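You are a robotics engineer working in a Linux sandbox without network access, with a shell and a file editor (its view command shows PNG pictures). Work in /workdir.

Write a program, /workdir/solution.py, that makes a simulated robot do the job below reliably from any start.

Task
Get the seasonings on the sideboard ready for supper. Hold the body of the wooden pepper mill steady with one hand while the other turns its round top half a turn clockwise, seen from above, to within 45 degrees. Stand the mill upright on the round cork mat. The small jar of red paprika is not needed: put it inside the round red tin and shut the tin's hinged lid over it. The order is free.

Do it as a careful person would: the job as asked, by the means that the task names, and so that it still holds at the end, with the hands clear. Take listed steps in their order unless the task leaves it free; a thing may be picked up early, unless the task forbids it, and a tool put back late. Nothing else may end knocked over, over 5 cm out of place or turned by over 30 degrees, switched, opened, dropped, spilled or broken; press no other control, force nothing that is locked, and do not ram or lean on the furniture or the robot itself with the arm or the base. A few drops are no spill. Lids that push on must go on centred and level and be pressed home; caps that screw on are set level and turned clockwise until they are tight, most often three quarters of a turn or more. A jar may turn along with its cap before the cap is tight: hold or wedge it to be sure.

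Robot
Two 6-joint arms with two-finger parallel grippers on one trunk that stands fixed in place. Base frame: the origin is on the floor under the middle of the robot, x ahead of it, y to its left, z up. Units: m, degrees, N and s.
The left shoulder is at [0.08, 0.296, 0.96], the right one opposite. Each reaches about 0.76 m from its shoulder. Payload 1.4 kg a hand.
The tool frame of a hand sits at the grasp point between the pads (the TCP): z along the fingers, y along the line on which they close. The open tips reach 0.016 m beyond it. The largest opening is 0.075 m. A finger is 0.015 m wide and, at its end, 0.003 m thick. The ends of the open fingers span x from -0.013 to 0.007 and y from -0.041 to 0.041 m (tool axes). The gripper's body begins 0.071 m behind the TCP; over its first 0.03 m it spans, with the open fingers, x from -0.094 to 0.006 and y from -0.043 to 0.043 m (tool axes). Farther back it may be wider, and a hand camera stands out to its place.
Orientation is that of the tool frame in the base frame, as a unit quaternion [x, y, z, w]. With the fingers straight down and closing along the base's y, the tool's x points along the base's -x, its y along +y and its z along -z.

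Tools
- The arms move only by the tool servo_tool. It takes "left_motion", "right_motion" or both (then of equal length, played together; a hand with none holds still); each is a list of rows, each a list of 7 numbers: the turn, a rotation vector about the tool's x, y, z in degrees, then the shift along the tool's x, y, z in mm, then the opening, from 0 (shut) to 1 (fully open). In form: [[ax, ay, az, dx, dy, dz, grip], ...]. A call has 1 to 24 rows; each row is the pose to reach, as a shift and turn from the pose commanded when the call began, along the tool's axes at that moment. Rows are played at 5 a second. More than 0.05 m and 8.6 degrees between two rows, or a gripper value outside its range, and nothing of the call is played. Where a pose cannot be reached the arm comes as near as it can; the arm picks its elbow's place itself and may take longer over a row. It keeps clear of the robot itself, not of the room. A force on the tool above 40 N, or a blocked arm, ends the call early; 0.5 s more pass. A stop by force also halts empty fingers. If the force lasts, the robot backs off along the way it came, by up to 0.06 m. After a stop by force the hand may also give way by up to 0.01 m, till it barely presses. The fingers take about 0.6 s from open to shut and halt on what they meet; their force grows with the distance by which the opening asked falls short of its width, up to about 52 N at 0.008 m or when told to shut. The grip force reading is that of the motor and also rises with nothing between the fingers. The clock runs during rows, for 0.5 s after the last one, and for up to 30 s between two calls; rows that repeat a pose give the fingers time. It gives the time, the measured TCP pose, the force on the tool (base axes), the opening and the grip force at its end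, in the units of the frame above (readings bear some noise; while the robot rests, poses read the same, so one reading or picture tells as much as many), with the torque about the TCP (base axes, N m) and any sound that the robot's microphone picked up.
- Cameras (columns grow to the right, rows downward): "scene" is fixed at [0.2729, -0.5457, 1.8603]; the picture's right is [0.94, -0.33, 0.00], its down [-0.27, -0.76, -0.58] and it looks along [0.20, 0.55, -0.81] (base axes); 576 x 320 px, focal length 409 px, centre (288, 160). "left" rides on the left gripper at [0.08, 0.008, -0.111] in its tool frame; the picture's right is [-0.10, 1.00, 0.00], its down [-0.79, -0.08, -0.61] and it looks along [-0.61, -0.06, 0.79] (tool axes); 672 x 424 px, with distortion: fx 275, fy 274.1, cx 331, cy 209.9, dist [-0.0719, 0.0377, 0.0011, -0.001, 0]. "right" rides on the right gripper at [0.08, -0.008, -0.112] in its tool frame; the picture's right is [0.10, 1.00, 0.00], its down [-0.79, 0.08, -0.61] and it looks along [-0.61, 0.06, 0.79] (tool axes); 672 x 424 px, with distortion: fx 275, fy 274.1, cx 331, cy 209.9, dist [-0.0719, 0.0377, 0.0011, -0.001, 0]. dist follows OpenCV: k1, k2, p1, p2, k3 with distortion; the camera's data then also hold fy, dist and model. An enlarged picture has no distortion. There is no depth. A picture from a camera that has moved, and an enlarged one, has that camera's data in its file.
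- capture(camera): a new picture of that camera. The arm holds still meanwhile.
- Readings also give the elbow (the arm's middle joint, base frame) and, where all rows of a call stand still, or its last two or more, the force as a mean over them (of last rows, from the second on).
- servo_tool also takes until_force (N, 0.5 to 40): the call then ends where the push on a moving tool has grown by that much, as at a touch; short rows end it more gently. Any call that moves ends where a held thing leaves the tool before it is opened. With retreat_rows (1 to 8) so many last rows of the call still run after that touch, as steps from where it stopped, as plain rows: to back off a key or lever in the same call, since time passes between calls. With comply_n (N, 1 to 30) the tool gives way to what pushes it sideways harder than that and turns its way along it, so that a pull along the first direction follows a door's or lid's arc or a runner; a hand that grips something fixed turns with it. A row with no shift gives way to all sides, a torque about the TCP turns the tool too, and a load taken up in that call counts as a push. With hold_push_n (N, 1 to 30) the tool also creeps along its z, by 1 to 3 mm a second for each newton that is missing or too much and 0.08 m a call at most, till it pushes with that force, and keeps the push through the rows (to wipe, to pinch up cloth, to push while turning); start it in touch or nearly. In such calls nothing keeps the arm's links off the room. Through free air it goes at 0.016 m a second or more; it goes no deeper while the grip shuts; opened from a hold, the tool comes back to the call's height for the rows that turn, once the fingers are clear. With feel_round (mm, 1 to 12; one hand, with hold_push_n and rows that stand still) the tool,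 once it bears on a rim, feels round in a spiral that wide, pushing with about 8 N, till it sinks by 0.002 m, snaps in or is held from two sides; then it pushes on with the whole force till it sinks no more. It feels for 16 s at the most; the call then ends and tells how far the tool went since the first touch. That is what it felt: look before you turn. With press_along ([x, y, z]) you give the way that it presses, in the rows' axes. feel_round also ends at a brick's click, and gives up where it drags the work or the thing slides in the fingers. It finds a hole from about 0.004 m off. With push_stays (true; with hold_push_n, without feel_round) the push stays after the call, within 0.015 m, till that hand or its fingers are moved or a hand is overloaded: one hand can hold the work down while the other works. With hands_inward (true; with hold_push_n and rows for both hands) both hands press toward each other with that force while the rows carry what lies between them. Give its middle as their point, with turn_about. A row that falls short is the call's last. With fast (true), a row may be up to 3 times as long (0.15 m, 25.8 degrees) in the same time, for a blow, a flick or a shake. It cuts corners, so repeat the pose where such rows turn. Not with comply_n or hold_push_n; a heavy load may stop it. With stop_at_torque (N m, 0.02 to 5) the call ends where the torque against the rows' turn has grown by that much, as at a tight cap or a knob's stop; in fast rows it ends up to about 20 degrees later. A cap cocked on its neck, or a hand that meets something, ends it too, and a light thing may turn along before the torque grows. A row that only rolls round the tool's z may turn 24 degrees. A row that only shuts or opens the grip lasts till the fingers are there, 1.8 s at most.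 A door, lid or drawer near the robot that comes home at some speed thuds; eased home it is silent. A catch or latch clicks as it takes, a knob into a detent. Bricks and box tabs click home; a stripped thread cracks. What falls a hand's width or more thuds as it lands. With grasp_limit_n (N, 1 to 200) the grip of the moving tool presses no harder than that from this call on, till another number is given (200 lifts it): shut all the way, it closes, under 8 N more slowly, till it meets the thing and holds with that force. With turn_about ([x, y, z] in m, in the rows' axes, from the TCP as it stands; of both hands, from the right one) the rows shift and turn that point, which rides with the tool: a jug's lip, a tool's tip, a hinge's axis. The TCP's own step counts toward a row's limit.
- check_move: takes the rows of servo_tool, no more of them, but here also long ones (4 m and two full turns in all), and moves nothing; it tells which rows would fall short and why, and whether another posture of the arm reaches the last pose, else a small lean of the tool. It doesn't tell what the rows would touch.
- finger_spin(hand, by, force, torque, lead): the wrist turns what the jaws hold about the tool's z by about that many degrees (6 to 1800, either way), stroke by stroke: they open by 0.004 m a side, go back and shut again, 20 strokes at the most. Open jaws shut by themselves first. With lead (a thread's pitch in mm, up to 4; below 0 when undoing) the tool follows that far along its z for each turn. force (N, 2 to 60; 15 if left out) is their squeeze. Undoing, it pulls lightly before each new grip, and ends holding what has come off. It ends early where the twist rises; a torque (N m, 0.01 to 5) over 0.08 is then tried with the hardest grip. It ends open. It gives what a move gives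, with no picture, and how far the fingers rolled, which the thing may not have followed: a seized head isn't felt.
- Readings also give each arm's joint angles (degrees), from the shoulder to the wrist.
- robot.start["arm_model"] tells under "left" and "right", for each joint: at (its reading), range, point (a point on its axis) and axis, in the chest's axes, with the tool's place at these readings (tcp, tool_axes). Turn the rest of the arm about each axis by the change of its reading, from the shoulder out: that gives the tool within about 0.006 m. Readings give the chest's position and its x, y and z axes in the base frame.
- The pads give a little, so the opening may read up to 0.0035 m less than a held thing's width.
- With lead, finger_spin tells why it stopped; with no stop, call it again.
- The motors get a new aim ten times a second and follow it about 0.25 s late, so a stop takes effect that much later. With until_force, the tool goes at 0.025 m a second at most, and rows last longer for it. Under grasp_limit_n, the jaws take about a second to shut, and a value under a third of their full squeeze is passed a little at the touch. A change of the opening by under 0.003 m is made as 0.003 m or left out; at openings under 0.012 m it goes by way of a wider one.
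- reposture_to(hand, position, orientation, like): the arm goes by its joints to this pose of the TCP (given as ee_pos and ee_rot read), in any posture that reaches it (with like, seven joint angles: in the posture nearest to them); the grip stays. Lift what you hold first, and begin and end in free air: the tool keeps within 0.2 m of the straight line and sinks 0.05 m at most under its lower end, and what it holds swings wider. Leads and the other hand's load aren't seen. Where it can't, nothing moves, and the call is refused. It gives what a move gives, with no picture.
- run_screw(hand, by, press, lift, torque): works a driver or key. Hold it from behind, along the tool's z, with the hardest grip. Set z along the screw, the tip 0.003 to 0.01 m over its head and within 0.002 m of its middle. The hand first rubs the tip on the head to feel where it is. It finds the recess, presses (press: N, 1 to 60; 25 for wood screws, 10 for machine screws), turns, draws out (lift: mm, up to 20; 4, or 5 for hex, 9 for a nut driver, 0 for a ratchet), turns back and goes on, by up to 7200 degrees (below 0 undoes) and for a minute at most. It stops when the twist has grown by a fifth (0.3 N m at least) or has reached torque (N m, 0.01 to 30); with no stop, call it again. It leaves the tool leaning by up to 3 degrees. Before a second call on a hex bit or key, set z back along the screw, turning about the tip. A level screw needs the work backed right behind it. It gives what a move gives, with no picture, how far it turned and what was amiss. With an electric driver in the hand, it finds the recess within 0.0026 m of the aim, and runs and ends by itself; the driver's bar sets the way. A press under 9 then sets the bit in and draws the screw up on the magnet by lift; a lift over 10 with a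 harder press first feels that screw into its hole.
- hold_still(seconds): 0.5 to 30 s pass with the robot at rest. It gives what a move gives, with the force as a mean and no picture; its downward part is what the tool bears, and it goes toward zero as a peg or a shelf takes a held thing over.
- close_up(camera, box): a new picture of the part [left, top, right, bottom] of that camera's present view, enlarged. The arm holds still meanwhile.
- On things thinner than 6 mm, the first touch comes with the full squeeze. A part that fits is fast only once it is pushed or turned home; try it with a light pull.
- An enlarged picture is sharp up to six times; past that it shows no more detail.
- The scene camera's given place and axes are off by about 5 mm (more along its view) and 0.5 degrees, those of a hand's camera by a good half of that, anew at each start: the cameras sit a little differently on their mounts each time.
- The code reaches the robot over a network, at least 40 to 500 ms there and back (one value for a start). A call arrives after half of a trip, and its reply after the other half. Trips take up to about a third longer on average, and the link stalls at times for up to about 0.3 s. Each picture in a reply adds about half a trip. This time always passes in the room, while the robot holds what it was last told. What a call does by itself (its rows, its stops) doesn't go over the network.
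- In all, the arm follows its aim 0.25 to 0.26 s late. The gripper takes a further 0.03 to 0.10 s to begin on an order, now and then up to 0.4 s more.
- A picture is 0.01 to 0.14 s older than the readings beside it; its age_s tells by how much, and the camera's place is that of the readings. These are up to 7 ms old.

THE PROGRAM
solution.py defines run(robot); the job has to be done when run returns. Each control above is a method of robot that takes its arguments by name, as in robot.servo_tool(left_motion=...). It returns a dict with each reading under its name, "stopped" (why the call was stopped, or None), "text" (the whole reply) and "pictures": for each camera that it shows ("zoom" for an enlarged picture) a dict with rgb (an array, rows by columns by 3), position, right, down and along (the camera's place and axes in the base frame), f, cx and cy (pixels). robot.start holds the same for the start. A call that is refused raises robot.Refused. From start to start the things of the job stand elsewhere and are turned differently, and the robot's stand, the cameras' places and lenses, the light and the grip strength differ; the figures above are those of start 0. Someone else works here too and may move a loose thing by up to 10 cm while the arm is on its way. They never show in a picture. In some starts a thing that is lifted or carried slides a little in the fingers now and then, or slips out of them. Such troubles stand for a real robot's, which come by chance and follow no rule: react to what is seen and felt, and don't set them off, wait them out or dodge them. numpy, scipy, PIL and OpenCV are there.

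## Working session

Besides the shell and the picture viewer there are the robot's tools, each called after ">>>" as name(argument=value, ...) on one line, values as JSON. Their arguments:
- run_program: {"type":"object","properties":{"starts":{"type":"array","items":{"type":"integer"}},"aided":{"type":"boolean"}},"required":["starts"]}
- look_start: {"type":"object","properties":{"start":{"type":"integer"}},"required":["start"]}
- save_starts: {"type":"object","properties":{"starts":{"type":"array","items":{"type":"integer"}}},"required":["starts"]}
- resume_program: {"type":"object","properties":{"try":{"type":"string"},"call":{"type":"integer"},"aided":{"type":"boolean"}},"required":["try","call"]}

Start 0 reads:
clock: 0.0
left_ee_pos: [0.2996, 0.245, 0.8876]
left_ee_rot: [0.002, 1.0, -0.002, -0.001]
left_ft_force: [0.0, -0.6, 0.0]
left_moment: [-0.01, -0.01, -0.03]
left_width: 0.0749
left_finger_force: 0.0
left_joint angles: [10.9, 7.6, 0.0, 118.0, 54.5, 89.8, 10.7]
left_elbow: [0.1139, 0.2901, 1.2219]
right_ee_pos: [0.2902, -0.3771, 0.8847]
right_ee_rot: [-0.004, 1.0, -0.001, -0.004]
right_ft_force: [-0.3, -0.7, 0.0]
right_moment: [-0.01, -0.01, 0.0]
right_width: 0.0749
right_finger_force: 0.2
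right_joint angles: [-15.5, 7.3, 0.0, 119.0, 54.1, 90.3, -16.0]
right_elbow: [0.112, -0.3142, 1.2219]
chest position: [0.0002, -0.0001, 0.96]
chest axes: [[1.0, 0.0, 0.0], [0.0, 1.0, 0.0], [0.0, 0.0, 1.0]]
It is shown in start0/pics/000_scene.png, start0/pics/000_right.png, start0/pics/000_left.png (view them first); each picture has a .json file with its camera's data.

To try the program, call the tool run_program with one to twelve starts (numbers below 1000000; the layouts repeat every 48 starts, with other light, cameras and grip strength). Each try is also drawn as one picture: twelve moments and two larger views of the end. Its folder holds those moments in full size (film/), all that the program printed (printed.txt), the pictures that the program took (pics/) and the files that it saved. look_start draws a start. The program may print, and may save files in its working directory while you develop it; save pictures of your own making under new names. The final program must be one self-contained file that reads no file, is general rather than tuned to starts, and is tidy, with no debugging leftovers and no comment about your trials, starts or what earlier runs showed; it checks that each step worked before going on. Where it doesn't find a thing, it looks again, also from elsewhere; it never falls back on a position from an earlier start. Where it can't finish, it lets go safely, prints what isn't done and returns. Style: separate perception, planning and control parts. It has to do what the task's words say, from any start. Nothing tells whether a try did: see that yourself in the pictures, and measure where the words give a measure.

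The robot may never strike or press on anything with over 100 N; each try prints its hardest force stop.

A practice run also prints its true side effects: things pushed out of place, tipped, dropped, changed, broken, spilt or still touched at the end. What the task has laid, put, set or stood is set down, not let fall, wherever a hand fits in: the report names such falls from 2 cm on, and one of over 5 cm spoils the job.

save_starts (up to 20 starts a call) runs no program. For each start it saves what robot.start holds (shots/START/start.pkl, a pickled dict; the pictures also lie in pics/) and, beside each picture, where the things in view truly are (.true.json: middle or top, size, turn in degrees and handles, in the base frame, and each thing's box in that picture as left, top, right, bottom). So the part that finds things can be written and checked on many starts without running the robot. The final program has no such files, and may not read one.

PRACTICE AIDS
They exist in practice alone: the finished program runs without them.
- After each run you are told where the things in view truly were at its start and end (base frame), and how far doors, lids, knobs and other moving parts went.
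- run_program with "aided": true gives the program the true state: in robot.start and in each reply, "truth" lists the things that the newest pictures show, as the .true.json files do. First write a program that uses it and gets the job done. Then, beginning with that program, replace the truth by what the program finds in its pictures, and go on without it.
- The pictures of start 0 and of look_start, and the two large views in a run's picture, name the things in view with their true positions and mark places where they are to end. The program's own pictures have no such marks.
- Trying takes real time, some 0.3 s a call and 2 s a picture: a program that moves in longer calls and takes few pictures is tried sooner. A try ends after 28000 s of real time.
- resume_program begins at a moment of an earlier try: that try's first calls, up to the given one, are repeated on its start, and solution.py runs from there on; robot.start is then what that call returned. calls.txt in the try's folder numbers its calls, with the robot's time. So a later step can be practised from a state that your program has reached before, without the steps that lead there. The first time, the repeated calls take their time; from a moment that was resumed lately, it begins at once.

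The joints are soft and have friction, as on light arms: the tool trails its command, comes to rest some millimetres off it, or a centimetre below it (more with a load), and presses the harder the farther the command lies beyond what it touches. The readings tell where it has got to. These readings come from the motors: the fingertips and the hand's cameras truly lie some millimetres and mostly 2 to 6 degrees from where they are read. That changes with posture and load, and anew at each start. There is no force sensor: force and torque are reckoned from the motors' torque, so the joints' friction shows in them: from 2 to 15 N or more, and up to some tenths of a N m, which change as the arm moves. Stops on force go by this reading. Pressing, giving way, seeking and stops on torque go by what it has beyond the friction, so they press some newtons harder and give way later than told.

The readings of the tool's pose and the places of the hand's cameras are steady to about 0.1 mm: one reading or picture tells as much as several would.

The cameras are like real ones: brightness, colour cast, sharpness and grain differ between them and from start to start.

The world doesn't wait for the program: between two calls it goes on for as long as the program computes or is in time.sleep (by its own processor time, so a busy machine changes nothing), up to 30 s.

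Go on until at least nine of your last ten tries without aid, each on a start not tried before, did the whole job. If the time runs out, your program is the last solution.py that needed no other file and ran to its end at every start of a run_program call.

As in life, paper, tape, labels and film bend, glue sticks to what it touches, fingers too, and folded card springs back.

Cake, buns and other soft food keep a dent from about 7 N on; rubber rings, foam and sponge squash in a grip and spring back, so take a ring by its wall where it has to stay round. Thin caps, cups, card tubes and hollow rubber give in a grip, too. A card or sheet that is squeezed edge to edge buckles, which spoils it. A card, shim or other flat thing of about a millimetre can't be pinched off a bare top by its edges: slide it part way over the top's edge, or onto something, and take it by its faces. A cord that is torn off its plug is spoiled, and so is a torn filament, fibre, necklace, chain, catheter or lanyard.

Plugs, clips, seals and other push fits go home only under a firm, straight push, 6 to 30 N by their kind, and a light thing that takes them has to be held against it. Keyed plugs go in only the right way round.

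```bash
cd /workdir; ls -laR . | head -50; cat start0/pics/*.json; nproc; free -g; python3 -V
```

```text
.:
total 16
drwxr-xr-x  4 agent agent 4096 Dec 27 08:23 .
drwxr-xr-x 22 root  root  4096 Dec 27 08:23 ..
drwxr-xr-x  2 agent agent 4096 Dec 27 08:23 pics
drwxr-xr-x  3 agent agent 4096 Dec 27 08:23 start0

./pics:
total 8
drwxr-xr-x 2 agent agent 4096 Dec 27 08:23 .
drwxr-xr-x 4 agent agent 4096 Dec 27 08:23 ..

./start0:
total 12
drwxr-xr-x 3 agent agent 4096 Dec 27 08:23 .
drwxr-xr-x 4 agent agent 4096 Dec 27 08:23 ..
drwxr-xr-x 2 agent agent 4096 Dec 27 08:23 pics

./start0/pics:
total 1136
drwxr-xr-x 2 agent agent   4096 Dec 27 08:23 .
drwxr-xr-x 3 agent agent   4096 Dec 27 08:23 ..
-rw-r--r-- 1 agent agent    275 Jan  1  1970 000_left.json
-rw-r--r-- 1 agent agent 419280 Jan  1  1970 000_left.png
-rw-r--r-- 1 agent agent    277 Jan  1  1970 000_right.json
-rw-r--r-- 1 agent agent 382496 Jan  1  1970 000_right.png
-rw-r--r-- 1 agent agent    198 Jan  1  1970 000_scene.json
-rw-r--r-- 1 agent agent 332225 Jan  1  1970 000_scene.png
{"position": [0.2193, 0.254, 0.9993], "right": [0.1015, 0.9949, -0.0033], "down": [0.7878, -0.0783, 0.611], "along": [0.6076, -0.0646, -0.7916], "f": 275.0, "cx": 331.0, "cy": 209.9, "fy": 274.1, "dist": [-0.0719, 0.0377, 0.0011, -0.001, 0], "model": "radial", "age_s": 0.12}{"position": [0.2111, -0.3854, 0.9968], "right": [-0.1052, 0.9944, -0.0015], "down": [0.792, 0.0847, 0.6046], "along": [0.6014, 0.0625, -0.7965], "f": 275.0, "cx": 331.0, "cy": 209.9, "fy": 274.1, "dist": [-0.0719, 0.0377, 0.0011, -0.001, 0], "model": "radial", "age_s": 0.106}{"position": [0.2729, -0.5457, 1.8603], "right": [0.9427, -0.3335, 0.0], "down": [-0.2706, -0.7649, -0.5846], "along": [0.195, 0.5511, -0.8113], "f": 409.1, "cx": 288.0, "cy": 160.0, "age_s": 0.105}2
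               total        used        free      shared  buff/cache   available
Mem:               3           0           3           0           0           3
Swap:              0           0           0
Python 3.13.15
```

View /workdir/start0/pics/000_scene.png

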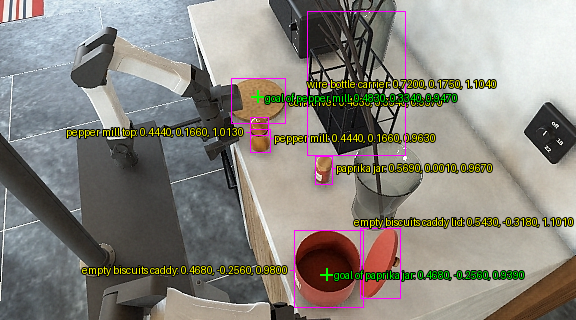

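View /workdir/start0/pics/000_right.png

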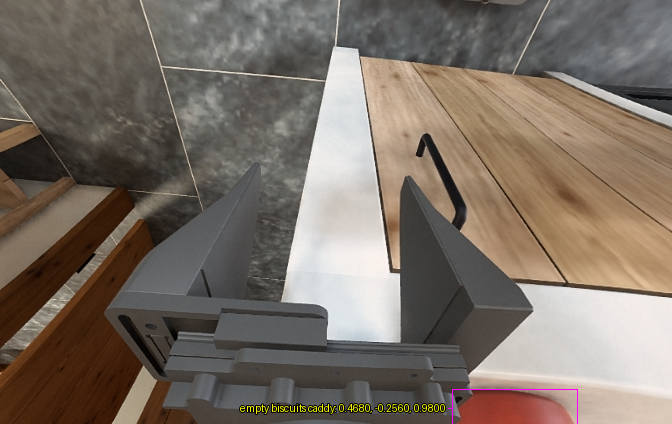

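View /workdir/start0/pics/000_left.png

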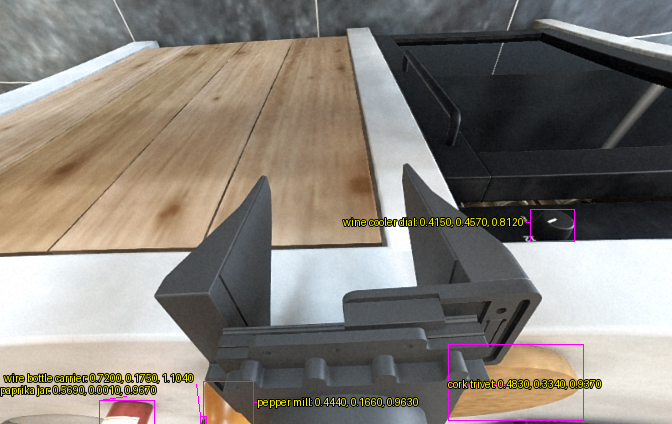

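>>> save_starts(starts=[0,1,2,3,4,5,6,7,8,9,10,11,12,13,14,15,16,17,18,19])

```text
shots/0: start.pkl, pics/000_scene.true.json, pics/000_right.true.json, pics/000_left.true.json
shots/1: start.pkl, pics/000_scene.true.json, pics/000_right.true.json, pics/000_left.true.json
shots/2: start.pkl, pics/000_scene.true.json, pics/000_right.true.json, pics/000_left.true.json
shots/3: start.pkl, pics/000_scene.true.json, pics/000_right.true.json, pics/000_left.true.json
shots/4: start.pkl, pics/000_scene.true.json, pics/000_right.true.json, pics/000_left.true.json
shots/5: start.pkl, pics/000_scene.true.json, pics/000_right.true.json, pics/000_left.true.json
shots/6: start.pkl, pics/000_scene.true.json, pics/000_right.true.json, pics/000_left.true.json
shots/7: start.pkl, pics/000_scene.true.json, pics/000_right.true.json, pics/000_left.true.json
shots/8: start.pkl, pics/000_scene.true.json, pics/000_right.true.json, pics/000_left.true.json
shots/9: start.pkl, pics/000_scene.true.json, pics/000_right.true.json, pics/000_left.true.json
shots/10: start.pkl, pics/000_scene.true.json, pics/000_right.true.json, pics/000_left.true.json
shots/11: start.pkl, pics/000_scene.true.json, pics/000_right.true.json, pics/000_left.true.json
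shots/12: start.pkl, pics/000_scene.true.json, pics/000_right.true.json, pics/000_left.true.json
shots/13: start.pkl, pics/000_scene.true.json, pics/000_right.true.json, pics/000_left.true.json
shots/14: start.pkl, pics/000_scene.true.json, pics/000_right.true.json, pics/000_left.true.json
shots/15: start.pkl, pics/000_scene.true.json, pics/000_right.true.json, pics/000_left.true.json
shots/16: start.pkl, pics/000_scene.true.json, pics/000_right.true.json, pics/000_left.true.json
shots/17: start.pkl, pics/000_scene.true.json, pics/000_right.true.json, pics/000_left.true.json
shots/18: start.pkl, pics/000_scene.true.json, pics/000_right.true.json, pics/000_left.true.json
shots/19: start.pkl, pics/000_scene.true.json, pics/000_right.true.json, pics/000_left.true.json
```

>>> look_start(start=1)

```text
clock: 0.0
left_ee_pos: [0.3972, 0.3029, 0.8859]
left_ee_rot: [0.0, 1.0, 0.003, 0.002]
left_ft_force: [-1.4, 0.9, -0.9]
left_moment: [0.01, -0.03, -0.02]
left_width: 0.0751
left_finger_force: 0.1
left_joint angles: [-0.3, 26.5, 0.0, 93.2, 60.0, 90.3, -0.3]
left_elbow: [0.198, 0.301, 1.196]
right_ee_pos: [0.3074, -0.3021, 0.8844]
right_ee_rot: [-0.001, 1.0, -0.004, 0.004]
right_ft_force: [-1.2, 0.2, 0.7]
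right_moment: [-0.01, 0.01, -0.01]
right_width: 0.0751
right_finger_force: 0.1
right_joint angles: [-0.2, 7.9, 0.0, 118.3, 53.3, 90.4, -0.3]
right_elbow: [0.116, -0.3, 1.222]
chest position: [-0.0001, 0.0, 0.96]
chest axes: [[1.0, 0.0, 0.0], [0.0, 1.0, 0.0], [0.0, 0.0, 1.0]]
pictures: runs/002_start1/pics/000_scene.png, runs/002_start1/pics/000_right.png, runs/002_start1/pics/000_left.png
```

>>> save_starts(starts=[20,21,22,23,24,25,26,27,28,29,30,31,32,33,34,35,36,37,38,39])

```text
shots/20: start.pkl, pics/000_scene.true.json, pics/000_right.true.json, pics/000_left.true.json
shots/21: start.pkl, pics/000_scene.true.json, pics/000_right.true.json, pics/000_left.true.json
shots/22: start.pkl, pics/000_scene.true.json, pics/000_right.true.json, pics/000_left.true.json
shots/23: start.pkl, pics/000_scene.true.json, pics/000_right.true.json, pics/000_left.true.json
shots/24: start.pkl, pics/000_scene.true.json, pics/000_right.true.json, pics/000_left.true.json
shots/25: start.pkl, pics/000_scene.true.json, pics/000_right.true.json, pics/000_left.true.json
shots/26: start.pkl, pics/000_scene.true.json, pics/000_right.true.json, pics/000_left.true.json
shots/27: start.pkl, pics/000_scene.true.json, pics/000_right.true.json, pics/000_left.true.json
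shots/28: start.pkl, pics/000_scene.true.json, pics/000_right.true.json, pics/000_left.true.json
shots/29: start.pkl, pics/000_scene.true.json, pics/000_right.true.json, pics/000_left.true.json
shots/30: start.pkl, pics/000_scene.true.json, pics/000_right.true.json, pics/000_left.true.json
shots/31: start.pkl, pics/000_scene.true.json, pics/000_right.true.json, pics/000_left.true.json
shots/32: start.pkl, pics/000_scene.true.json, pics/000_right.true.json, pics/000_left.true.json
shots/33: start.pkl, pics/000_scene.true.json, pics/000_right.true.json, pics/000_left.true.json
shots/34: start.pkl, pics/000_scene.true.json, pics/000_right.true.json, pics/000_left.true.json
shots/35: start.pkl, pics/000_scene.true.json, pics/000_right.true.json, pics/000_left.true.json
shots/36: start.pkl, pics/000_scene.true.json, pics/000_right.true.json, pics/000_left.true.json
shots/37: start.pkl, pics/000_scene.true.json, pics/000_right.true.json, pics/000_left.true.json
shots/38: start.pkl, pics/000_scene.true.json, pics/000_right.true.json, pics/000_left.true.json
shots/39: start.pkl, pics/000_scene.true.json, pics/000_right.true.json, pics/000_left.true.json
```

```bash
cd /workdir; cat shots/0/pics/000_scene.true.json; echo; python3 -c "
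import pickle,pprint
s=pickle.load(open('shots/0/start.pkl','rb'))
for k,v in s.items():
    if k=='pictures':
        for c,p in v.items(): print(c,{a:(b if a!='rgb' else b.shape) for a,b in p.items()})
    else: print(k); pprint.pprint(v,width=200)
"; pip list 2>/dev/null
```

```text
{"time_s": 0.0, "things": [{"name": "pepper mill", "centre": [0.444, 0.166, 0.963], "size": [0.052, 0.052, 0.066], "yaw": -25.0, "tilt": 0, "foot_top_z": [0.93, 0.996], "box": [250, 129, 270, 152]}, {"name": "pepper mill top", "centre": [0.444, 0.166, 1.013], "handles": [[0.444, 0.166, 1.015]], "moves": "turns", "axis": [0.0, 0.0, -1.0], "pivot": [0.444, 0.166, 1.0], "now": 0.0, "shut_open": [0.0, 360.0], "box": [250, 117, 268, 135]}, {"name": "cork trivet", "centre": [0.483, 0.334, 0.937], "size": [0.18, 0.18, 0.014], "yaw": 167.0, "tilt": 0, "foot_top_z": [0.93, 0.944], "box": [231, 78, 285, 123]}, {"name": "paprika jar", "centre": [0.569, 0.001, 0.967], "size": [0.042, 0.042, 0.075], "yaw": -93.0, "tilt": 0, "foot_top_z": [0.93, 1.005], "box": [315, 156, 332, 184]}, {"name": "empty biscuits caddy", "centre": [0.468, -0.256, 0.98], "size": [0.14, 0.14, 0.1], "yaw": -130.0, "tilt": 0, "foot_top_z": [0.93, 1.03], "box": [294, 230, 363, 307]}, {"name": "empty biscuits caddy lid", "centre": [0.543, -0.318, 1.101], "handles": [[0.564, -0.335, 1.125]], "moves": "turns", "axis": [0.64, 0.77, 0.0], "pivot": [0.524, -0.302, 1.031], "now": 105.0, "shut_open": [0.0, 105.0], "box": [360, 228, 400, 298]}, {"name": "wine cooler dial", "centre": [0.415, 0.457, 0.812], "handles": [[0.411, 0.457, 0.812]], "moves": "turns", "axis": [1.0, 0.0, 0.0], "pivot": [0.425, 0.457, 0.812], "now": 70.0, "shut_open": [0.0, 140.0]}, {"name": "wire bottle carrier", "centre": [0.72, 0.175, 1.104], "size": [0.244, 0.164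, 0.348], "yaw": -90.0, "tilt": 0, "foot_top_z": [0.93, 1.278], "handles": [[0.72, 0.175, 1.269]], "box": [307, 11, 405, 155]}]}
stopped
None
text
('clock: 0.0\n'
 'left_ee_pos: [0.2996, 0.245, 0.8876]\n'
 'left_ee_rot: [0.002, 1.0, -0.002, -0.001]\n'
 'left_ft_force: [0.0, -0.6, 0.0]\n'
 'left_moment: [-0.01, -0.01, -0.03]\n'
 'left_width: 0.0749\n'
 'left_finger_force: 0.0\n'
 'left_joint angles: [10.9, 7.6, 0.0, 118.0, 54.5, 89.8, 10.7]\n'
 'left_elbow: [0.1139, 0.2901, 1.2219]\n'
 'right_ee_pos: [0.2902, -0.3771, 0.8847]\n'
 'right_ee_rot: [-0.004, 1.0, -0.001, -0.004]\n'
 'right_ft_force: [-0.3, -0.7, 0.0]\n'
 'right_moment: [-0.01, -0.01, 0.0]\n'
 'right_width: 0.0749\n'
 'right_finger_force: 0.2\n'
 'right_joint angles: [-15.5, 7.3, 0.0, 119.0, 54.1, 90.3, -16.0]\n'
 'right_elbow: [0.112, -0.3142, 1.2219]\n'
 'chest position: [0.0002, -0.0001, 0.96]\n'
 'chest axes: [[1.0, 0.0, 0.0], [0.0, 1.0, 0.0], [0.0, 0.0, 1.0]]')
clock
0.0
left_ee_pos
[0.2996, 0.245, 0.8876]
left_ee_rot
[0.002, 1.0, -0.002, -0.001]
left_ft_force
[0.0, -0.6, 0.0]
left_moment
[-0.01, -0.01, -0.03]
left_width
0.0749
left_finger_force
0.0
left_joint angles
[10.9, 7.6, 0.0, 118.0, 54.5, 89.8, 10.7]
left_elbow
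[0.1139, 0.2901, 1.2219]
right_ee_pos
[0.2902, -0.3771, 0.8847]
right_ee_rot
[-0.004, 1.0, -0.001, -0.004]
right_ft_force
[-0.3, -0.7, 0.0]
right_moment
[-0.01, -0.01, 0.0]
right_width
0.0749
right_finger_force
0.2
right_joint angles
[-15.5, 7.3, 0.0, 119.0, 54.1, 90.3, -16.0]
right_elbow
[0.112, -0.3142, 1.2219]
chest position
[0.0002, -0.0001, 0.96]
chest axes
[[1.0, 0.0, 0.0], [0.0, 1.0, 0.0], [0.0, 0.0, 1.0]]
scene {'position': array([ 0.2729, -0.5457,  1.8603]), 'right': array([ 0.9427, -0.3335,  0.    ]), 'down': array([-0.2706, -0.7649, -0.5846]), 'along': array([ 0.195 ,  0.5511, -0.8113]), 'f': 409.1, 'cx': 288.0, 'cy': 160.0, 'age_s': 0.105, 'rgb': (320, 576, 3)}
right {'position': array([ 0.2111, -0.3854,  0.9968]), 'right': array([-0.1052,  0.9944, -0.0015]), 'down': array([0.792 , 0.0847, 0.6046]), 'along': array([ 0.6014,  0.0625, -0.7965]), 'f': 275.0, 'cx': 331.0, 'cy': 209.9, 'fy': 274.1, 'dist': array([-0.0719,  0.0377,  0.0011, -0.001 ,  0.    ]), 'model': 'radial', 'age_s': 0.106, 'rgb': (424, 672, 3)}
left {'position': array([0.2193, 0.254 , 0.9993]), 'right': array([ 0.1015,  0.9949, -0.0033]), 'down': array([ 0.7878, -0.0783,  0.611 ]), 'along': array([ 0.6076, -0.0646, -0.7916]), 'f': 275.0, 'cx': 331.0, 'cy': 209.9, 'fy': 274.1, 'dist': array([-0.0719,  0.0377,  0.0011, -0.001 ,  0.    ]), 'model': 'radial', 'age_s': 0.12, 'rgb': (424, 672, 3)}
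arm_model
{'left': {'at': [10.89, 7.59, 0.0, 117.98, 54.47, 89.79, 10.68],
          'axis': [[0.0, 0.0, -1.0], [0.189, 0.982, 0.0], [0.0, 0.0, 0.0], [0.189, 0.982, 0.0], [0.189, 0.982, 0.0], [0.982, -0.189, -0.0007], [0.0014, 0.0034, 1.0]],
          'point': [[0.06, 0.3, -0.0409], [0.0796, 0.2962, 0.0], [0.0796, 0.2962, 0.0], [0.1139, 0.2896, 0.2617], [0.3438, 0.2454, 0.168], [0.3826, 0.2379, 0.0939], [0.3437, 0.2453, 0.0587]],
          'range': [[-148.0, 173.0], [-88.0, 118.0], [0.0, 0.0], [2.0, 175.0], [-88.0, 88.0], [2.0, 178.0], [-118.0, 118.0]],
          'slides': [False, False, False, False, False, False, False],
          'tcp': [0.2996, 0.245, -0.0723],
          'tool_axes': [[-1.0, 0.0037, 0.0014], [0.0037, 1.0, -0.0034], [-0.0014, -0.0034, -1.0]]},
 'right': {'at': [-15.49, 7.35, 0.0, 119.05, 54.05, 90.26, -15.96],
           'axis': [[0.0, 0.0, 1.0], [0.2671, 0.9637, 0.0], [0.0, 0.0, 0.0], [0.2671, 0.9637, 0.0], [0.2671, 0.9637, 0.0], [-0.9636, 0.2671, 0.0078], [-0.0088, -0.0023, -1.0]],
           'point': [[0.06, -0.3, -0.0409], [0.0793, -0.3053, 0.0], [0.0793, -0.3053, 0.0], [0.1118, -0.3143, 0.2618], [0.3362, -0.3765, 0.1647], [0.3737, -0.3869, 0.0904], [0.3353, -0.3765, 0.0555]],
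           'range': [[-148.0, 173.0], [-88.0, 118.0], [0.0, 0.0], [2.0, 175.0], [-88.0, 88.0], [2.0, 178.0], [-118.0, 118.0]],
           'slides': [False, False, False, False, False, False, False],
           'tcp': [0.2902, -0.3771, -0.0752],
           'tool_axes': [[-0.9999, -0.0082, 0.0088], [-0.0082, 1.0, -0.0023], [-0.0088, -0.0023, -1.0]]}}
```

>>> save_starts(starts=[40,41,42,43,44,45,46,47])

```text
shots/40: start.pkl, pics/000_scene.true.json, pics/000_right.true.json, pics/000_left.true.json
shots/41: start.pkl, pics/000_scene.true.json, pics/000_right.true.json, pics/000_left.true.json
shots/42: start.pkl, pics/000_scene.true.json, pics/000_right.true.json, pics/000_left.true.json
shots/43: start.pkl, pics/000_scene.true.json, pics/000_right.true.json, pics/000_left.true.json
shots/44: start.pkl, pics/000_scene.true.json, pics/000_right.true.json, pics/000_left.true.json
shots/45: start.pkl, pics/000_scene.true.json, pics/000_right.true.json, pics/000_left.true.json
shots/46: start.pkl, pics/000_scene.true.json, pics/000_right.true.json, pics/000_left.true.json
shots/47: start.pkl, pics/000_scene.true.json, pics/000_right.true.json, pics/000_left.true.json
```

```bash
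cd /workdir; mkdir -p dev; cat > dev/sheet.py <<'E'
import pickle,sys,numpy as np,cv2
def sheet(ids,out,cols=3):
    ims=[]
    for i in ids:
        s=pickle.load(open(f'shots/{i}/start.pkl','rb'))
        im=s['pictures']['scene']['rgb'][:,:,::-1].copy()
        cv2.putText(im,str(i),(5,20),0,0.7,(0,255,0),2)
        ims.append(im)
    while len(ims)%cols: ims.append(np.zeros_like(ims[0]))
    cv2.imwrite(out,np.vstack([np.hstack(ims[k:k+cols]) for k in range(0,len(ims),cols)]))
for k in range(4): sheet(range(12*k,12*k+12),f'dev/sheet{k}.png')
E
sleep 20; ls shots | wc -l; python3 dev/sheet.py; python3 -m pip list 2>/dev/null; python3 -c "import cv2,scipy;print(cv2.__version__,scipy.__version__)"; which gcc g++
```

```text
48
4.12.0 1.16.1which: no gcc in (/usr/local/sbin:/usr/local/bin:/usr/sbin:/usr/bin:/sbin:/bin)
which: no g++ in (/usr/local/sbin:/usr/local/bin:/usr/sbin:/usr/bin:/sbin:/bin)
```

View /workdir/dev/sheet0.png

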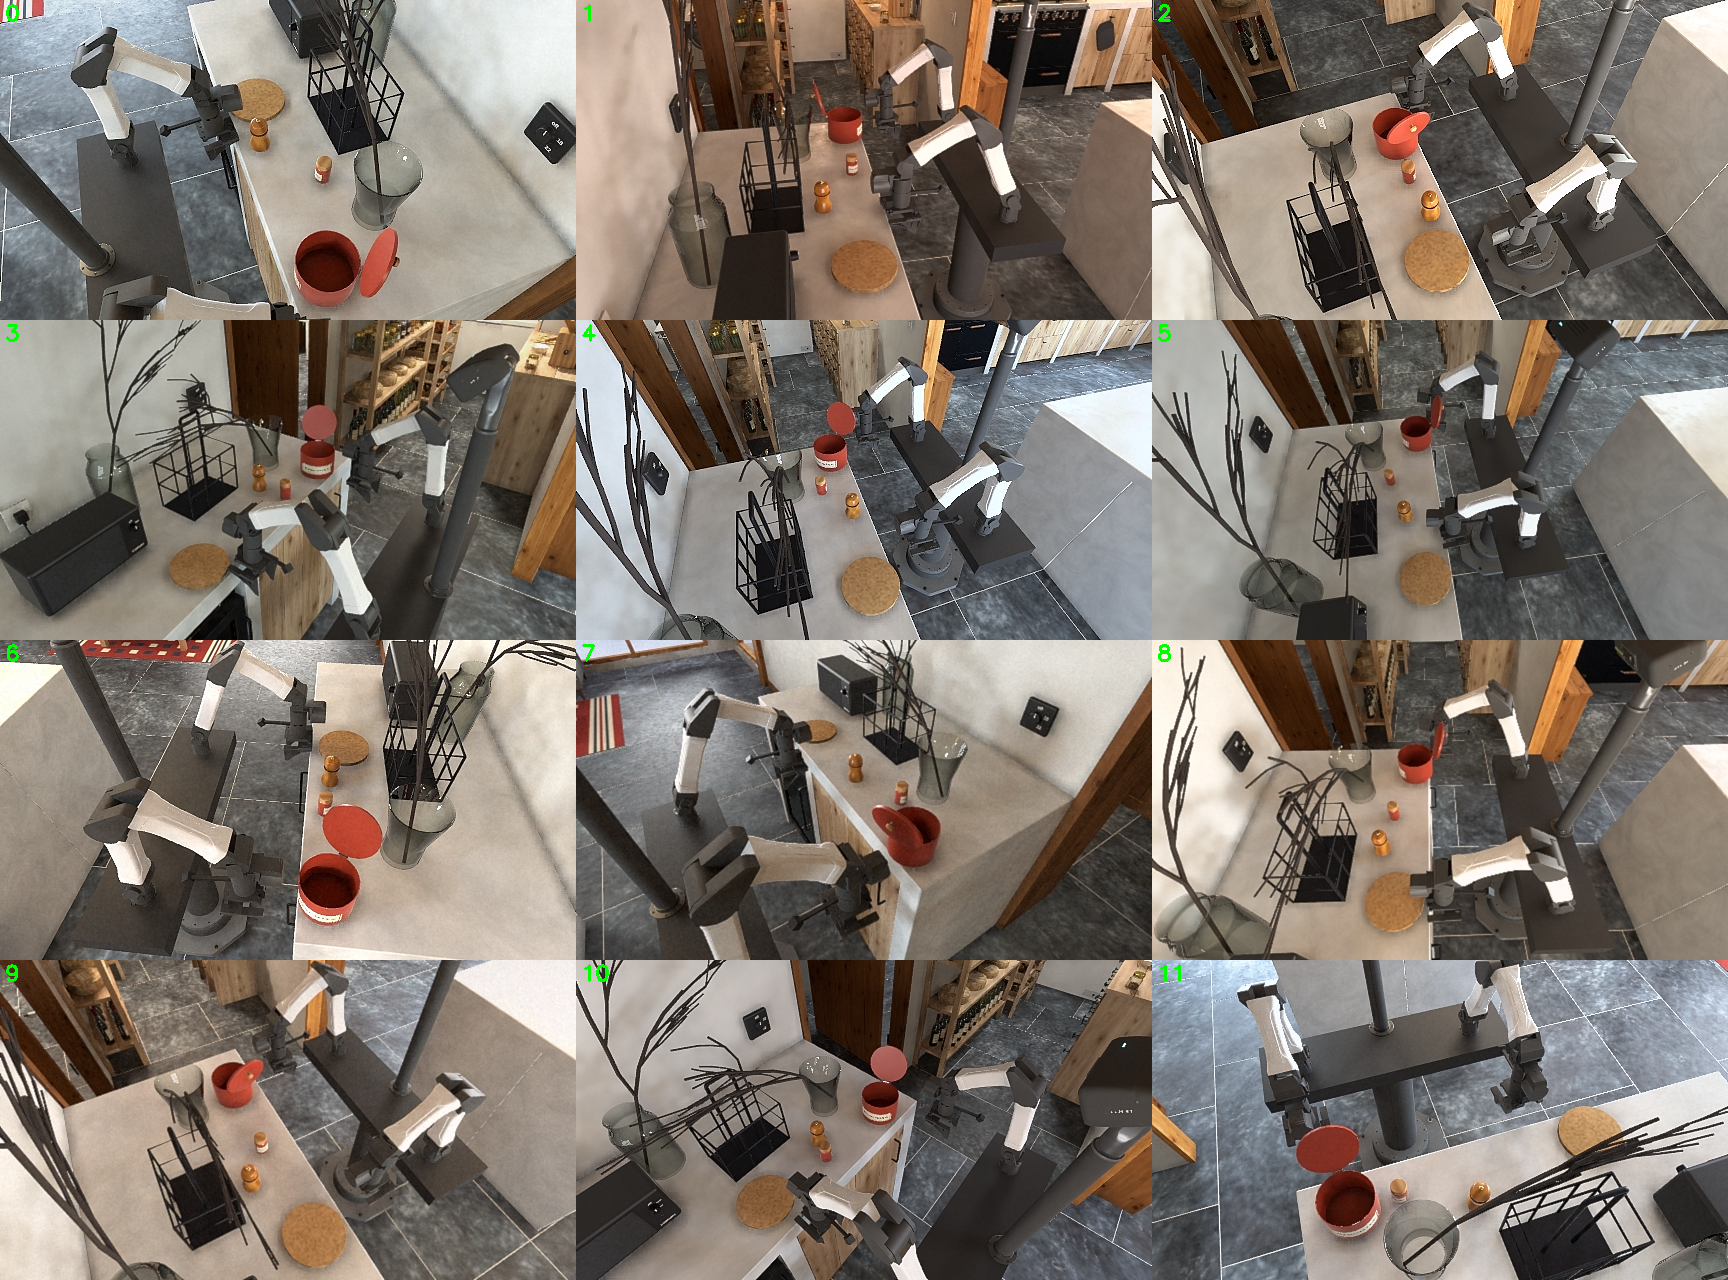

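View /workdir/dev/sheet1.png

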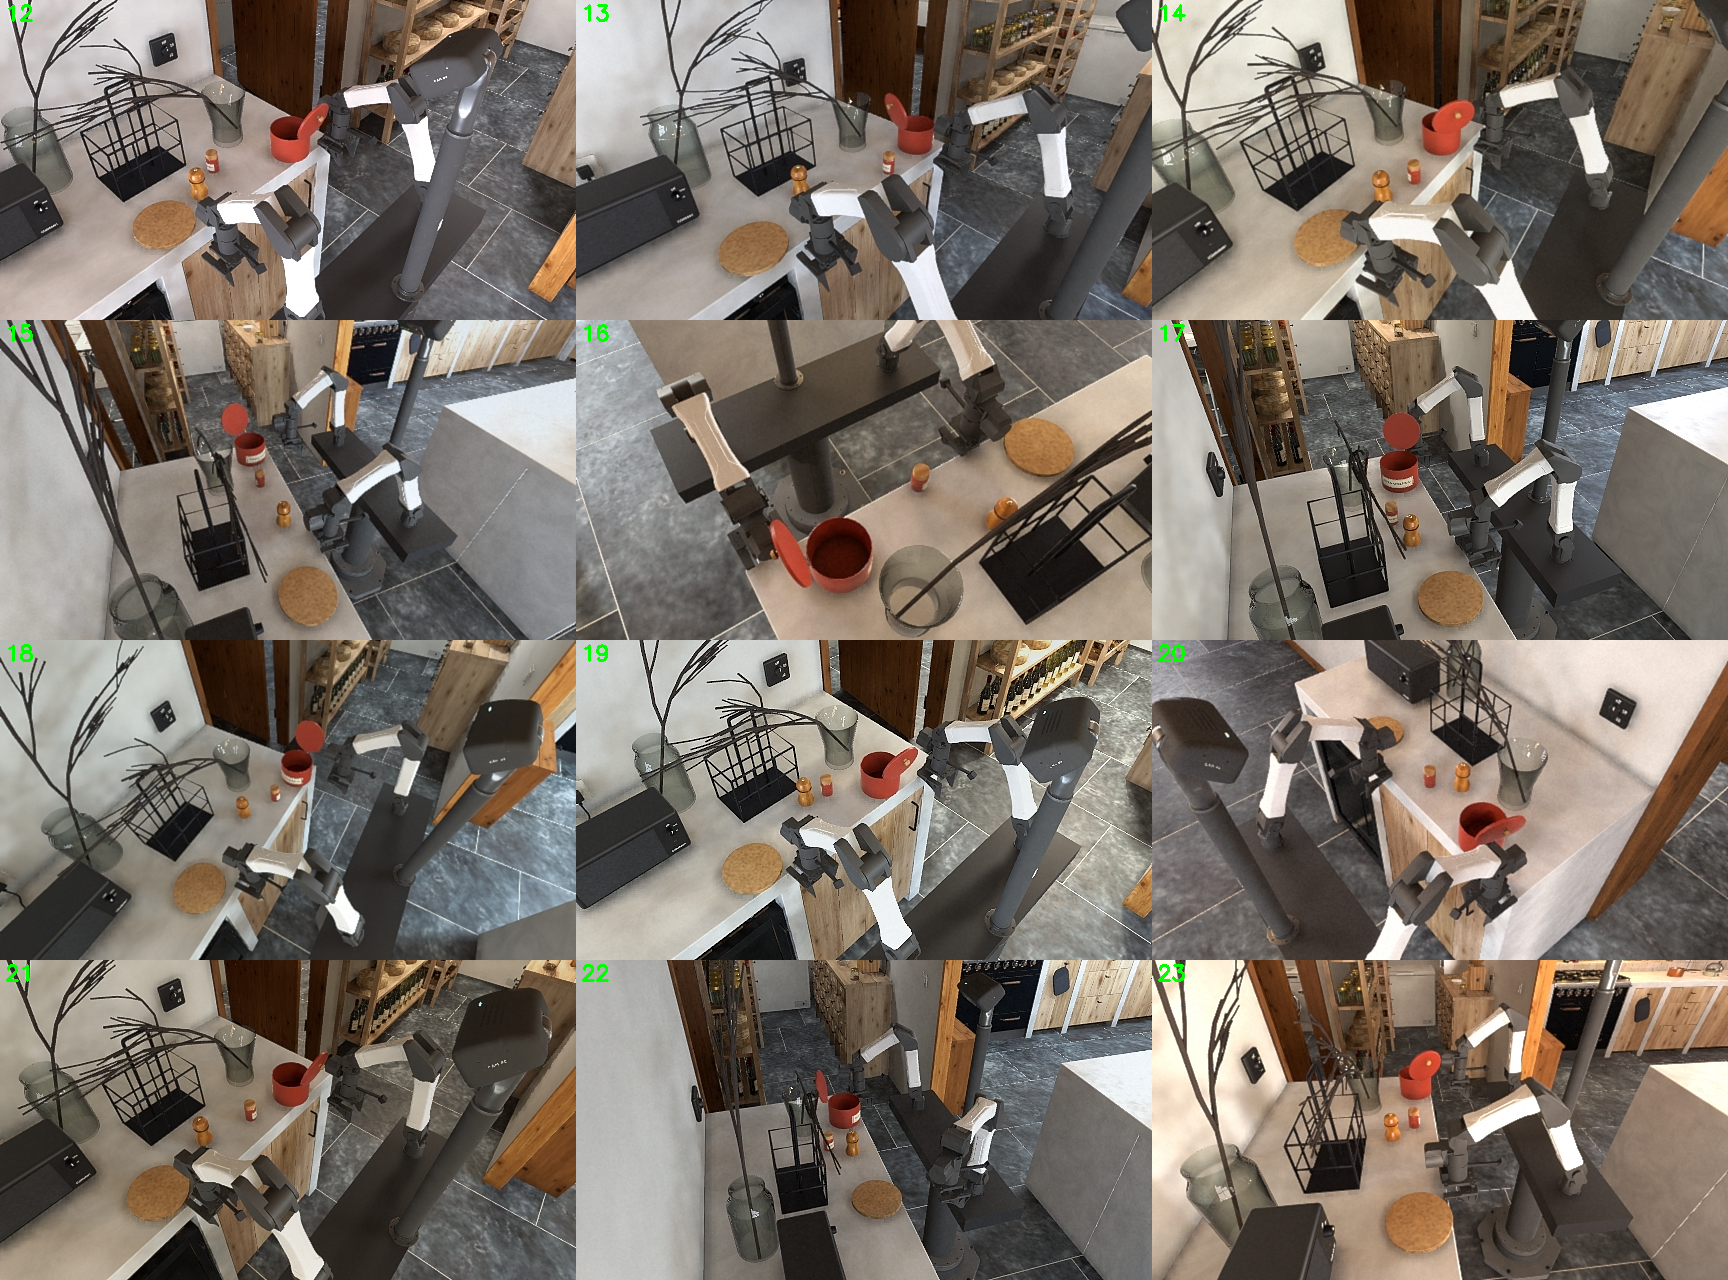

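```bash
cd /workdir; cat > dev/tab.py <<'E'
import pickle,json,numpy as np
for i in range(48):
    s=pickle.load(open(f'shots/{i}/start.pkl','rb'))
    T={}
    for c in ['left','right','scene']:
        for t in json.load(open(f'shots/{i}/pics/000_{c}.true.json'))['things']: T[t['name']]=t
    def g(k):
        r=[t for n,t in T.items() if k(n)]
        return r[0] if r else None
    m=T.get('pepper mill');top=T.get('pepper mill top');j=T.get('paprika jar');c=g(lambda n:'cork' in n);tin=g(lambda n:'caddy' in n and 'lid' not in n);lid=g(lambda n:'caddy lid' in n)
    f=lambda t: 'None' if t is None else '%.2f,%5.2f'%tuple(t['centre'][:2])
    print(i,'z',m['foot_top_z'][0],'mill',f(m),m['size'][::2],round(top['centre'][2]-m['foot_top_z'][0],3),'mat',f(c),c['size'][::2],'jar',f(j),j['size'][::2],'tin',f(tin),tin and tin['size'][::2], lid and (round(np.degrees(np.arctan2(lid['pivot'][1]-tin['centre'][1],lid['pivot'][0]-tin['centre'][0]))),lid['now']),[n for n in T if not any(k in n for k in['pepper mill','paprika','caddy','cork'])])
E
python3 dev/tab.py
```

```text
0 z 0.93 mill 0.44, 0.17 [0.052, 0.066] 0.083 mat 0.48, 0.33 [0.18, 0.014] jar 0.57, 0.00 [0.042, 0.075] tin 0.47,-0.26 [0.14, 0.1] (-39, 105.0) ['wine cooler dial', 'wire bottle carrier']
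1 z 0.93 mill 0.68, 0.24 [0.052, 0.066] 0.083 mat 0.59, 0.51 [0.18, 0.014] jar 0.56, 0.06 [0.042, 0.075] tin 0.55,-0.22 [0.14, 0.1] (2, 105.0) ['wine cooler dial']
2 z 0.93 mill 0.54, 0.12 [0.052, 0.066] 0.083 mat 0.58, 0.27 [0.18, 0.014] jar 0.56,-0.02 [0.042, 0.075] tin 0.55,-0.17 [0.14, 0.1] (101, 105.0) ['flared glass vase']
3 z 0.93 mill 0.67,-0.04 [0.052, 0.066] 0.083 mat 0.58, 0.39 [0.18, 0.014] jar 0.55,-0.04 [0.042, 0.075] tin 0.55,-0.27 [0.14, 0.1] (-62, 105.0) ['wine cooler dial', 'radio volume dial']
4 z 0.93 mill 0.54, 0.13 [0.052, 0.066] 0.083 mat 0.56, 0.41 [0.18, 0.014] jar 0.63,-0.01 [0.042, 0.075] tin 0.55,-0.18 [0.14, 0.1] (-137, 105.0) ['wine cooler dial']
5 z 0.93 mill 0.53, 0.15 [0.052, 0.066] 0.083 mat 0.47, 0.41 [0.18, 0.014] jar 0.58,-0.02 [0.042, 0.075] tin 0.44,-0.24 [0.14, 0.1] (180, 105.0) ['wine cooler dial', 'wire bottle carrier', 'flared glass vase']
6 z 0.93 mill 0.55, 0.11 [0.052, 0.066] 0.083 mat 0.60, 0.28 [0.18, 0.014] jar 0.54,-0.02 [0.042, 0.075] tin 0.55,-0.29 [0.14, 0.1] (64, 105.0) ['wine cooler dial']
7 z 0.93 mill 0.62, 0.12 [0.052, 0.066] 0.083 mat 0.64, 0.48 [0.18, 0.014] jar 0.69,-0.06 [0.042, 0.075] tin 0.59,-0.23 [0.14, 0.1] (-161, 105.0) ['wine cooler dial']
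8 z 0.93 mill 0.64, 0.12 [0.052, 0.066] 0.083 mat 0.59, 0.30 [0.18, 0.014] jar 0.61,-0.02 [0.042, 0.075] tin 0.54,-0.25 [0.14, 0.1] (180, 105.0) ['wine cooler dial']
9 z 0.93 mill 0.68, 0.14 [0.052, 0.066] 0.083 mat 0.58, 0.36 [0.18, 0.014] jar 0.59, 0.04 [0.042, 0.075] tin 0.58,-0.23 [0.14, 0.1] (103, 105.0) []
10 z 0.93 mill 0.65, 0.10 [0.052, 0.066] 0.083 mat 0.61, 0.38 [0.18, 0.014] jar 0.58, 0.13 [0.042, 0.075] tin 0.56,-0.16 [0.14, 0.1] (-70, 105.0) ['wine cooler dial', 'wire bottle carrier']
11 z 0.93 mill 0.71, 0.08 [0.052, 0.066] 0.083 mat 0.61, 0.45 [0.18, 0.014] jar 0.63,-0.10 [0.042, 0.075] tin 0.63,-0.23 [0.14, 0.1] (-175, 105.0) ['wine cooler dial']
12 z 0.93 mill 0.60, 0.21 [0.052, 0.066] 0.083 mat 0.57, 0.36 [0.18, 0.014] jar 0.66, 0.10 [0.042, 0.075] tin 0.54,-0.15 [0.14, 0.1] (-178, 105.0) ['wine cooler dial']
13 z 0.93 mill 0.71, 0.18 [0.052, 0.066] 0.083 mat 0.61, 0.41 [0.18, 0.014] jar 0.58,-0.10 [0.042, 0.075] tin 0.62,-0.31 [0.14, 0.1] (71, 105.0) ['wine cooler dial', 'flared glass vase']
14 z 0.93 mill 0.62, 0.12 [0.052, 0.066] 0.083 mat 0.64, 0.31 [0.18, 0.014] jar 0.58, 0.00 [0.042, 0.075] tin 0.61,-0.21 [0.14, 0.1] (145, 105.0) ['flared glass vase']
15 z 0.93 mill 0.56, 0.18 [0.052, 0.066] 0.083 mat 0.59, 0.47 [0.18, 0.014] jar 0.59,-0.05 [0.042, 0.075] tin 0.57,-0.25 [0.14, 0.1] (-67, 105.0) ['wine cooler dial']
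16 z 0.93 mill 0.68, 0.21 [0.052, 0.066] 0.083 mat 0.57, 0.44 [0.18, 0.014] jar 0.50, 0.10 [0.042, 0.075] tin 0.58,-0.16 [0.14, 0.1] (-96, 105.0) ['wine cooler dial', 'flared glass vase']
17 z 0.93 mill 0.52, 0.13 [0.052, 0.066] 0.083 mat 0.49, 0.38 [0.18, 0.014] jar 0.55, 0.01 [0.042, 0.075] tin 0.46,-0.20 [0.14, 0.1] (-116, 105.0) ['wine cooler dial', 'flared glass vase', 'wire bottle carrier']
18 z 0.93 mill 0.63, 0.09 [0.052, 0.066] 0.083 mat 0.60, 0.43 [0.18, 0.014] jar 0.56,-0.04 [0.042, 0.075] tin 0.54,-0.20 [0.14, 0.1] (-97, 105.0) ['wine cooler dial', 'wire bottle carrier']
19 z 0.93 mill 0.68, 0.13 [0.052, 0.066] 0.083 mat 0.57, 0.43 [0.18, 0.014] jar 0.65, 0.05 [0.042, 0.075] tin 0.55,-0.10 [0.14, 0.1] (175, 105.0) ['wine cooler dial', 'flared glass vase']
20 z 0.93 mill 0.65, 0.06 [0.052, 0.066] 0.083 mat 0.58, 0.45 [0.18, 0.014] jar 0.57, 0.13 [0.042, 0.075] tin 0.55,-0.15 [0.14, 0.1] (-107, 105.0) ['wine cooler dial', 'flared glass vase', 'wire bottle carrier']
21 z 0.93 mill 0.63, 0.16 [0.052, 0.066] 0.083 mat 0.58, 0.39 [0.18, 0.014] jar 0.57,-0.01 [0.042, 0.075] tin 0.54,-0.19 [0.14, 0.1] (-178, 105.0) ['wine cooler dial']
22 z 0.93 mill 0.48, 0.04 [0.052, 0.066] 0.083 mat 0.47, 0.32 [0.18, 0.014] jar 0.57,-0.01 [0.042, 0.075] tin 0.46,-0.19 [0.14, 0.1] (-19, 104.1) ['wine cooler dial', 'radio volume dial', 'flared glass vase']
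23 z 0.93 mill 0.65, 0.06 [0.052, 0.066] 0.083 mat 0.57, 0.42 [0.18, 0.014] jar 0.56, 0.00 [0.042, 0.075] tin 0.55,-0.25 [0.14, 0.1] (115, 105.0) ['wine cooler dial', 'radio volume dial']
24 z 0.93 mill 0.69, 0.12 [0.052, 0.066] 0.083 mat 0.62, 0.30 [0.18, 0.014] jar 0.66,-0.08 [0.042, 0.075] tin 0.62,-0.34 [0.14, 0.1] (-160, 105.0) []
25 z 0.93 mill 0.56, 0.09 [0.052, 0.066] 0.083 mat 0.62, 0.27 [0.18, 0.014] jar 0.52,-0.09 [0.042, 0.075] tin 0.56,-0.23 [0.14, 0.1] (-107, 105.0) ['wine cooler dial']
26 z 0.93 mill 0.58, 0.14 [0.052, 0.066] 0.083 mat 0.55, 0.33 [0.18, 0.014] jar 0.51, 0.03 [0.042, 0.075] tin 0.65,-0.31 [0.14, 0.1] (178, 105.0) ['flared glass vase']
27 z 0.93 mill 0.56, 0.16 [0.052, 0.066] 0.083 mat 0.59, 0.45 [0.18, 0.014] jar 0.62, 0.04 [0.042, 0.075] tin 0.61,-0.26 [0.14, 0.1] (-85, 105.0) ['wine cooler dial', 'flared glass vase']
28 z 0.93 mill 0.60,-0.04 [0.052, 0.066] 0.083 mat 0.59, 0.26 [0.18, 0.014] jar 0.58,-0.12 [0.042, 0.075] tin 0.58,-0.31 [0.14, 0.1] (170, 105.0) ['wine cooler dial', 'radio volume dial']
29 z 0.93 mill 0.60, 0.17 [0.052, 0.066] 0.083 mat 0.58, 0.35 [0.18, 0.014] jar 0.63, 0.04 [0.042, 0.075] tin 0.56,-0.23 [0.14, 0.1] (-146, 105.0) []
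30 z 0.93 mill 0.62, 0.16 [0.052, 0.066] 0.083 mat 0.56, 0.39 [0.18, 0.014] jar 0.60, 0.08 [0.042, 0.075] tin 0.55,-0.23 [0.14, 0.1] (83, 105.0) []
31 z 0.93 mill 0.72,-0.01 [0.052, 0.066] 0.083 mat 0.61, 0.32 [0.18, 0.014] jar 0.63, 0.01 [0.042, 0.075] tin 0.61,-0.28 [0.14, 0.1] (66, 105.0) ['flared glass vase']
32 z 0.93 mill 0.53, 0.13 [0.052, 0.066] 0.083 mat 0.57, 0.47 [0.18, 0.014] jar 0.65, 0.16 [0.042, 0.075] tin 0.55,-0.19 [0.14, 0.1] (68, 105.0) ['wine cooler dial', 'wire bottle carrier']
33 z 0.93 mill 0.71, 0.04 [0.052, 0.066] 0.083 mat 0.64, 0.28 [0.18, 0.014] jar 0.63, 0.04 [0.042, 0.075] tin 0.61,-0.15 [0.14, 0.1] (-103, 105.0) ['wine cooler dial']
34 z 0.93 mill 0.54, 0.06 [0.052, 0.066] 0.083 mat 0.59, 0.32 [0.18, 0.014] jar 0.54,-0.08 [0.042, 0.075] tin 0.56,-0.28 [0.14, 0.1] (154, 105.0) ['wine cooler dial', 'radio volume dial']
35 z 0.93 mill 0.53, 0.04 [0.052, 0.066] 0.083 mat 0.56, 0.23 [0.18, 0.014] jar 0.50,-0.15 [0.042, 0.075] tin 0.62,-0.36 [0.14, 0.1] (-86, 105.0) ['flared glass vase']
36 z 0.93 mill 0.62,-0.03 [0.052, 0.066] 0.083 mat 0.58, 0.25 [0.18, 0.014] jar 0.51,-0.04 [0.042, 0.075] tin 0.58,-0.28 [0.14, 0.1] (-175, 105.0) ['wine cooler dial']
37 z 0.93 mill 0.52, 0.04 [0.052, 0.066] 0.083 mat 0.58, 0.23 [0.18, 0.014] jar 0.50,-0.06 [0.042, 0.075] tin 0.55,-0.25 [0.14, 0.1] (-5, 105.0) []
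38 z 0.93 mill 0.61, 0.15 [0.052, 0.066] 0.083 mat 0.64, 0.36 [0.18, 0.014] jar 0.61,-0.00 [0.042, 0.075] tin 0.59,-0.26 [0.14, 0.1] (-20, 105.0) ['wine cooler dial']
39 z 0.93 mill 0.67, 0.12 [0.052, 0.066] 0.083 mat 0.64, 0.29 [0.18, 0.014] jar 0.60, 0.02 [0.042, 0.075] tin 0.61,-0.35 [0.14, 0.1] (-145, 105.0) ['flared glass vase']
40 z 0.93 mill 0.66, 0.05 [0.052, 0.066] 0.083 mat 0.62, 0.48 [0.18, 0.014] jar 0.56, 0.01 [0.042, 0.075] tin 0.60,-0.13 [0.14, 0.1] (-10, 105.0) ['wine cooler dial']
41 z 0.93 mill 0.60, 0.17 [0.052, 0.066] 0.083 mat 0.58, 0.42 [0.18, 0.014] jar 0.53,-0.07 [0.042, 0.075] tin 0.58,-0.21 [0.14, 0.1] (-168, 105.0) ['wine cooler dial', 'radio volume dial']
42 z 0.93 mill 0.53, 0.16 [0.052, 0.066] 0.083 mat 0.48, 0.42 [0.18, 0.014] jar 0.53,-0.02 [0.042, 0.075] tin 0.45,-0.28 [0.14, 0.1] (57, 105.0) ['wine cooler dial', 'flared glass vase', 'wire bottle carrier']
43 z 0.93 mill 0.65, 0.12 [0.052, 0.066] 0.083 mat 0.58, 0.35 [0.18, 0.014] jar 0.56,-0.19 [0.042, 0.075] tin 0.59,-0.30 [0.14, 0.1] (90, 105.0) []
44 z 0.93 mill 0.56, 0.02 [0.052, 0.066] 0.083 mat 0.57, 0.27 [0.18, 0.014] jar 0.62,-0.06 [0.042, 0.075] tin 0.55,-0.23 [0.14, 0.1] (-53, 105.0) []
45 z 0.93 mill 0.66, 0.08 [0.052, 0.066] 0.083 mat 0.59, 0.50 [0.18, 0.014] jar 0.56, 0.07 [0.042, 0.075] tin 0.56,-0.18 [0.14, 0.1] (-134, 105.0) ['wine cooler dial']
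46 z 0.93 mill 0.63, 0.16 [0.052, 0.066] 0.083 mat 0.56, 0.50 [0.18, 0.014] jar 0.57,-0.03 [0.042, 0.075] tin 0.57,-0.18 [0.14, 0.1] (68, 105.0) ['wine cooler dial', 'flared glass vase', 'wire bottle carrier']
47 z 0.93 mill 0.62, 0.05 [0.052, 0.066] 0.083 mat 0.59, 0.36 [0.18, 0.014] jar 0.51,-0.07 [0.042, 0.075] tin 0.57,-0.34 [0.14, 0.1] (92, 105.0) ['radio volume dial']
```

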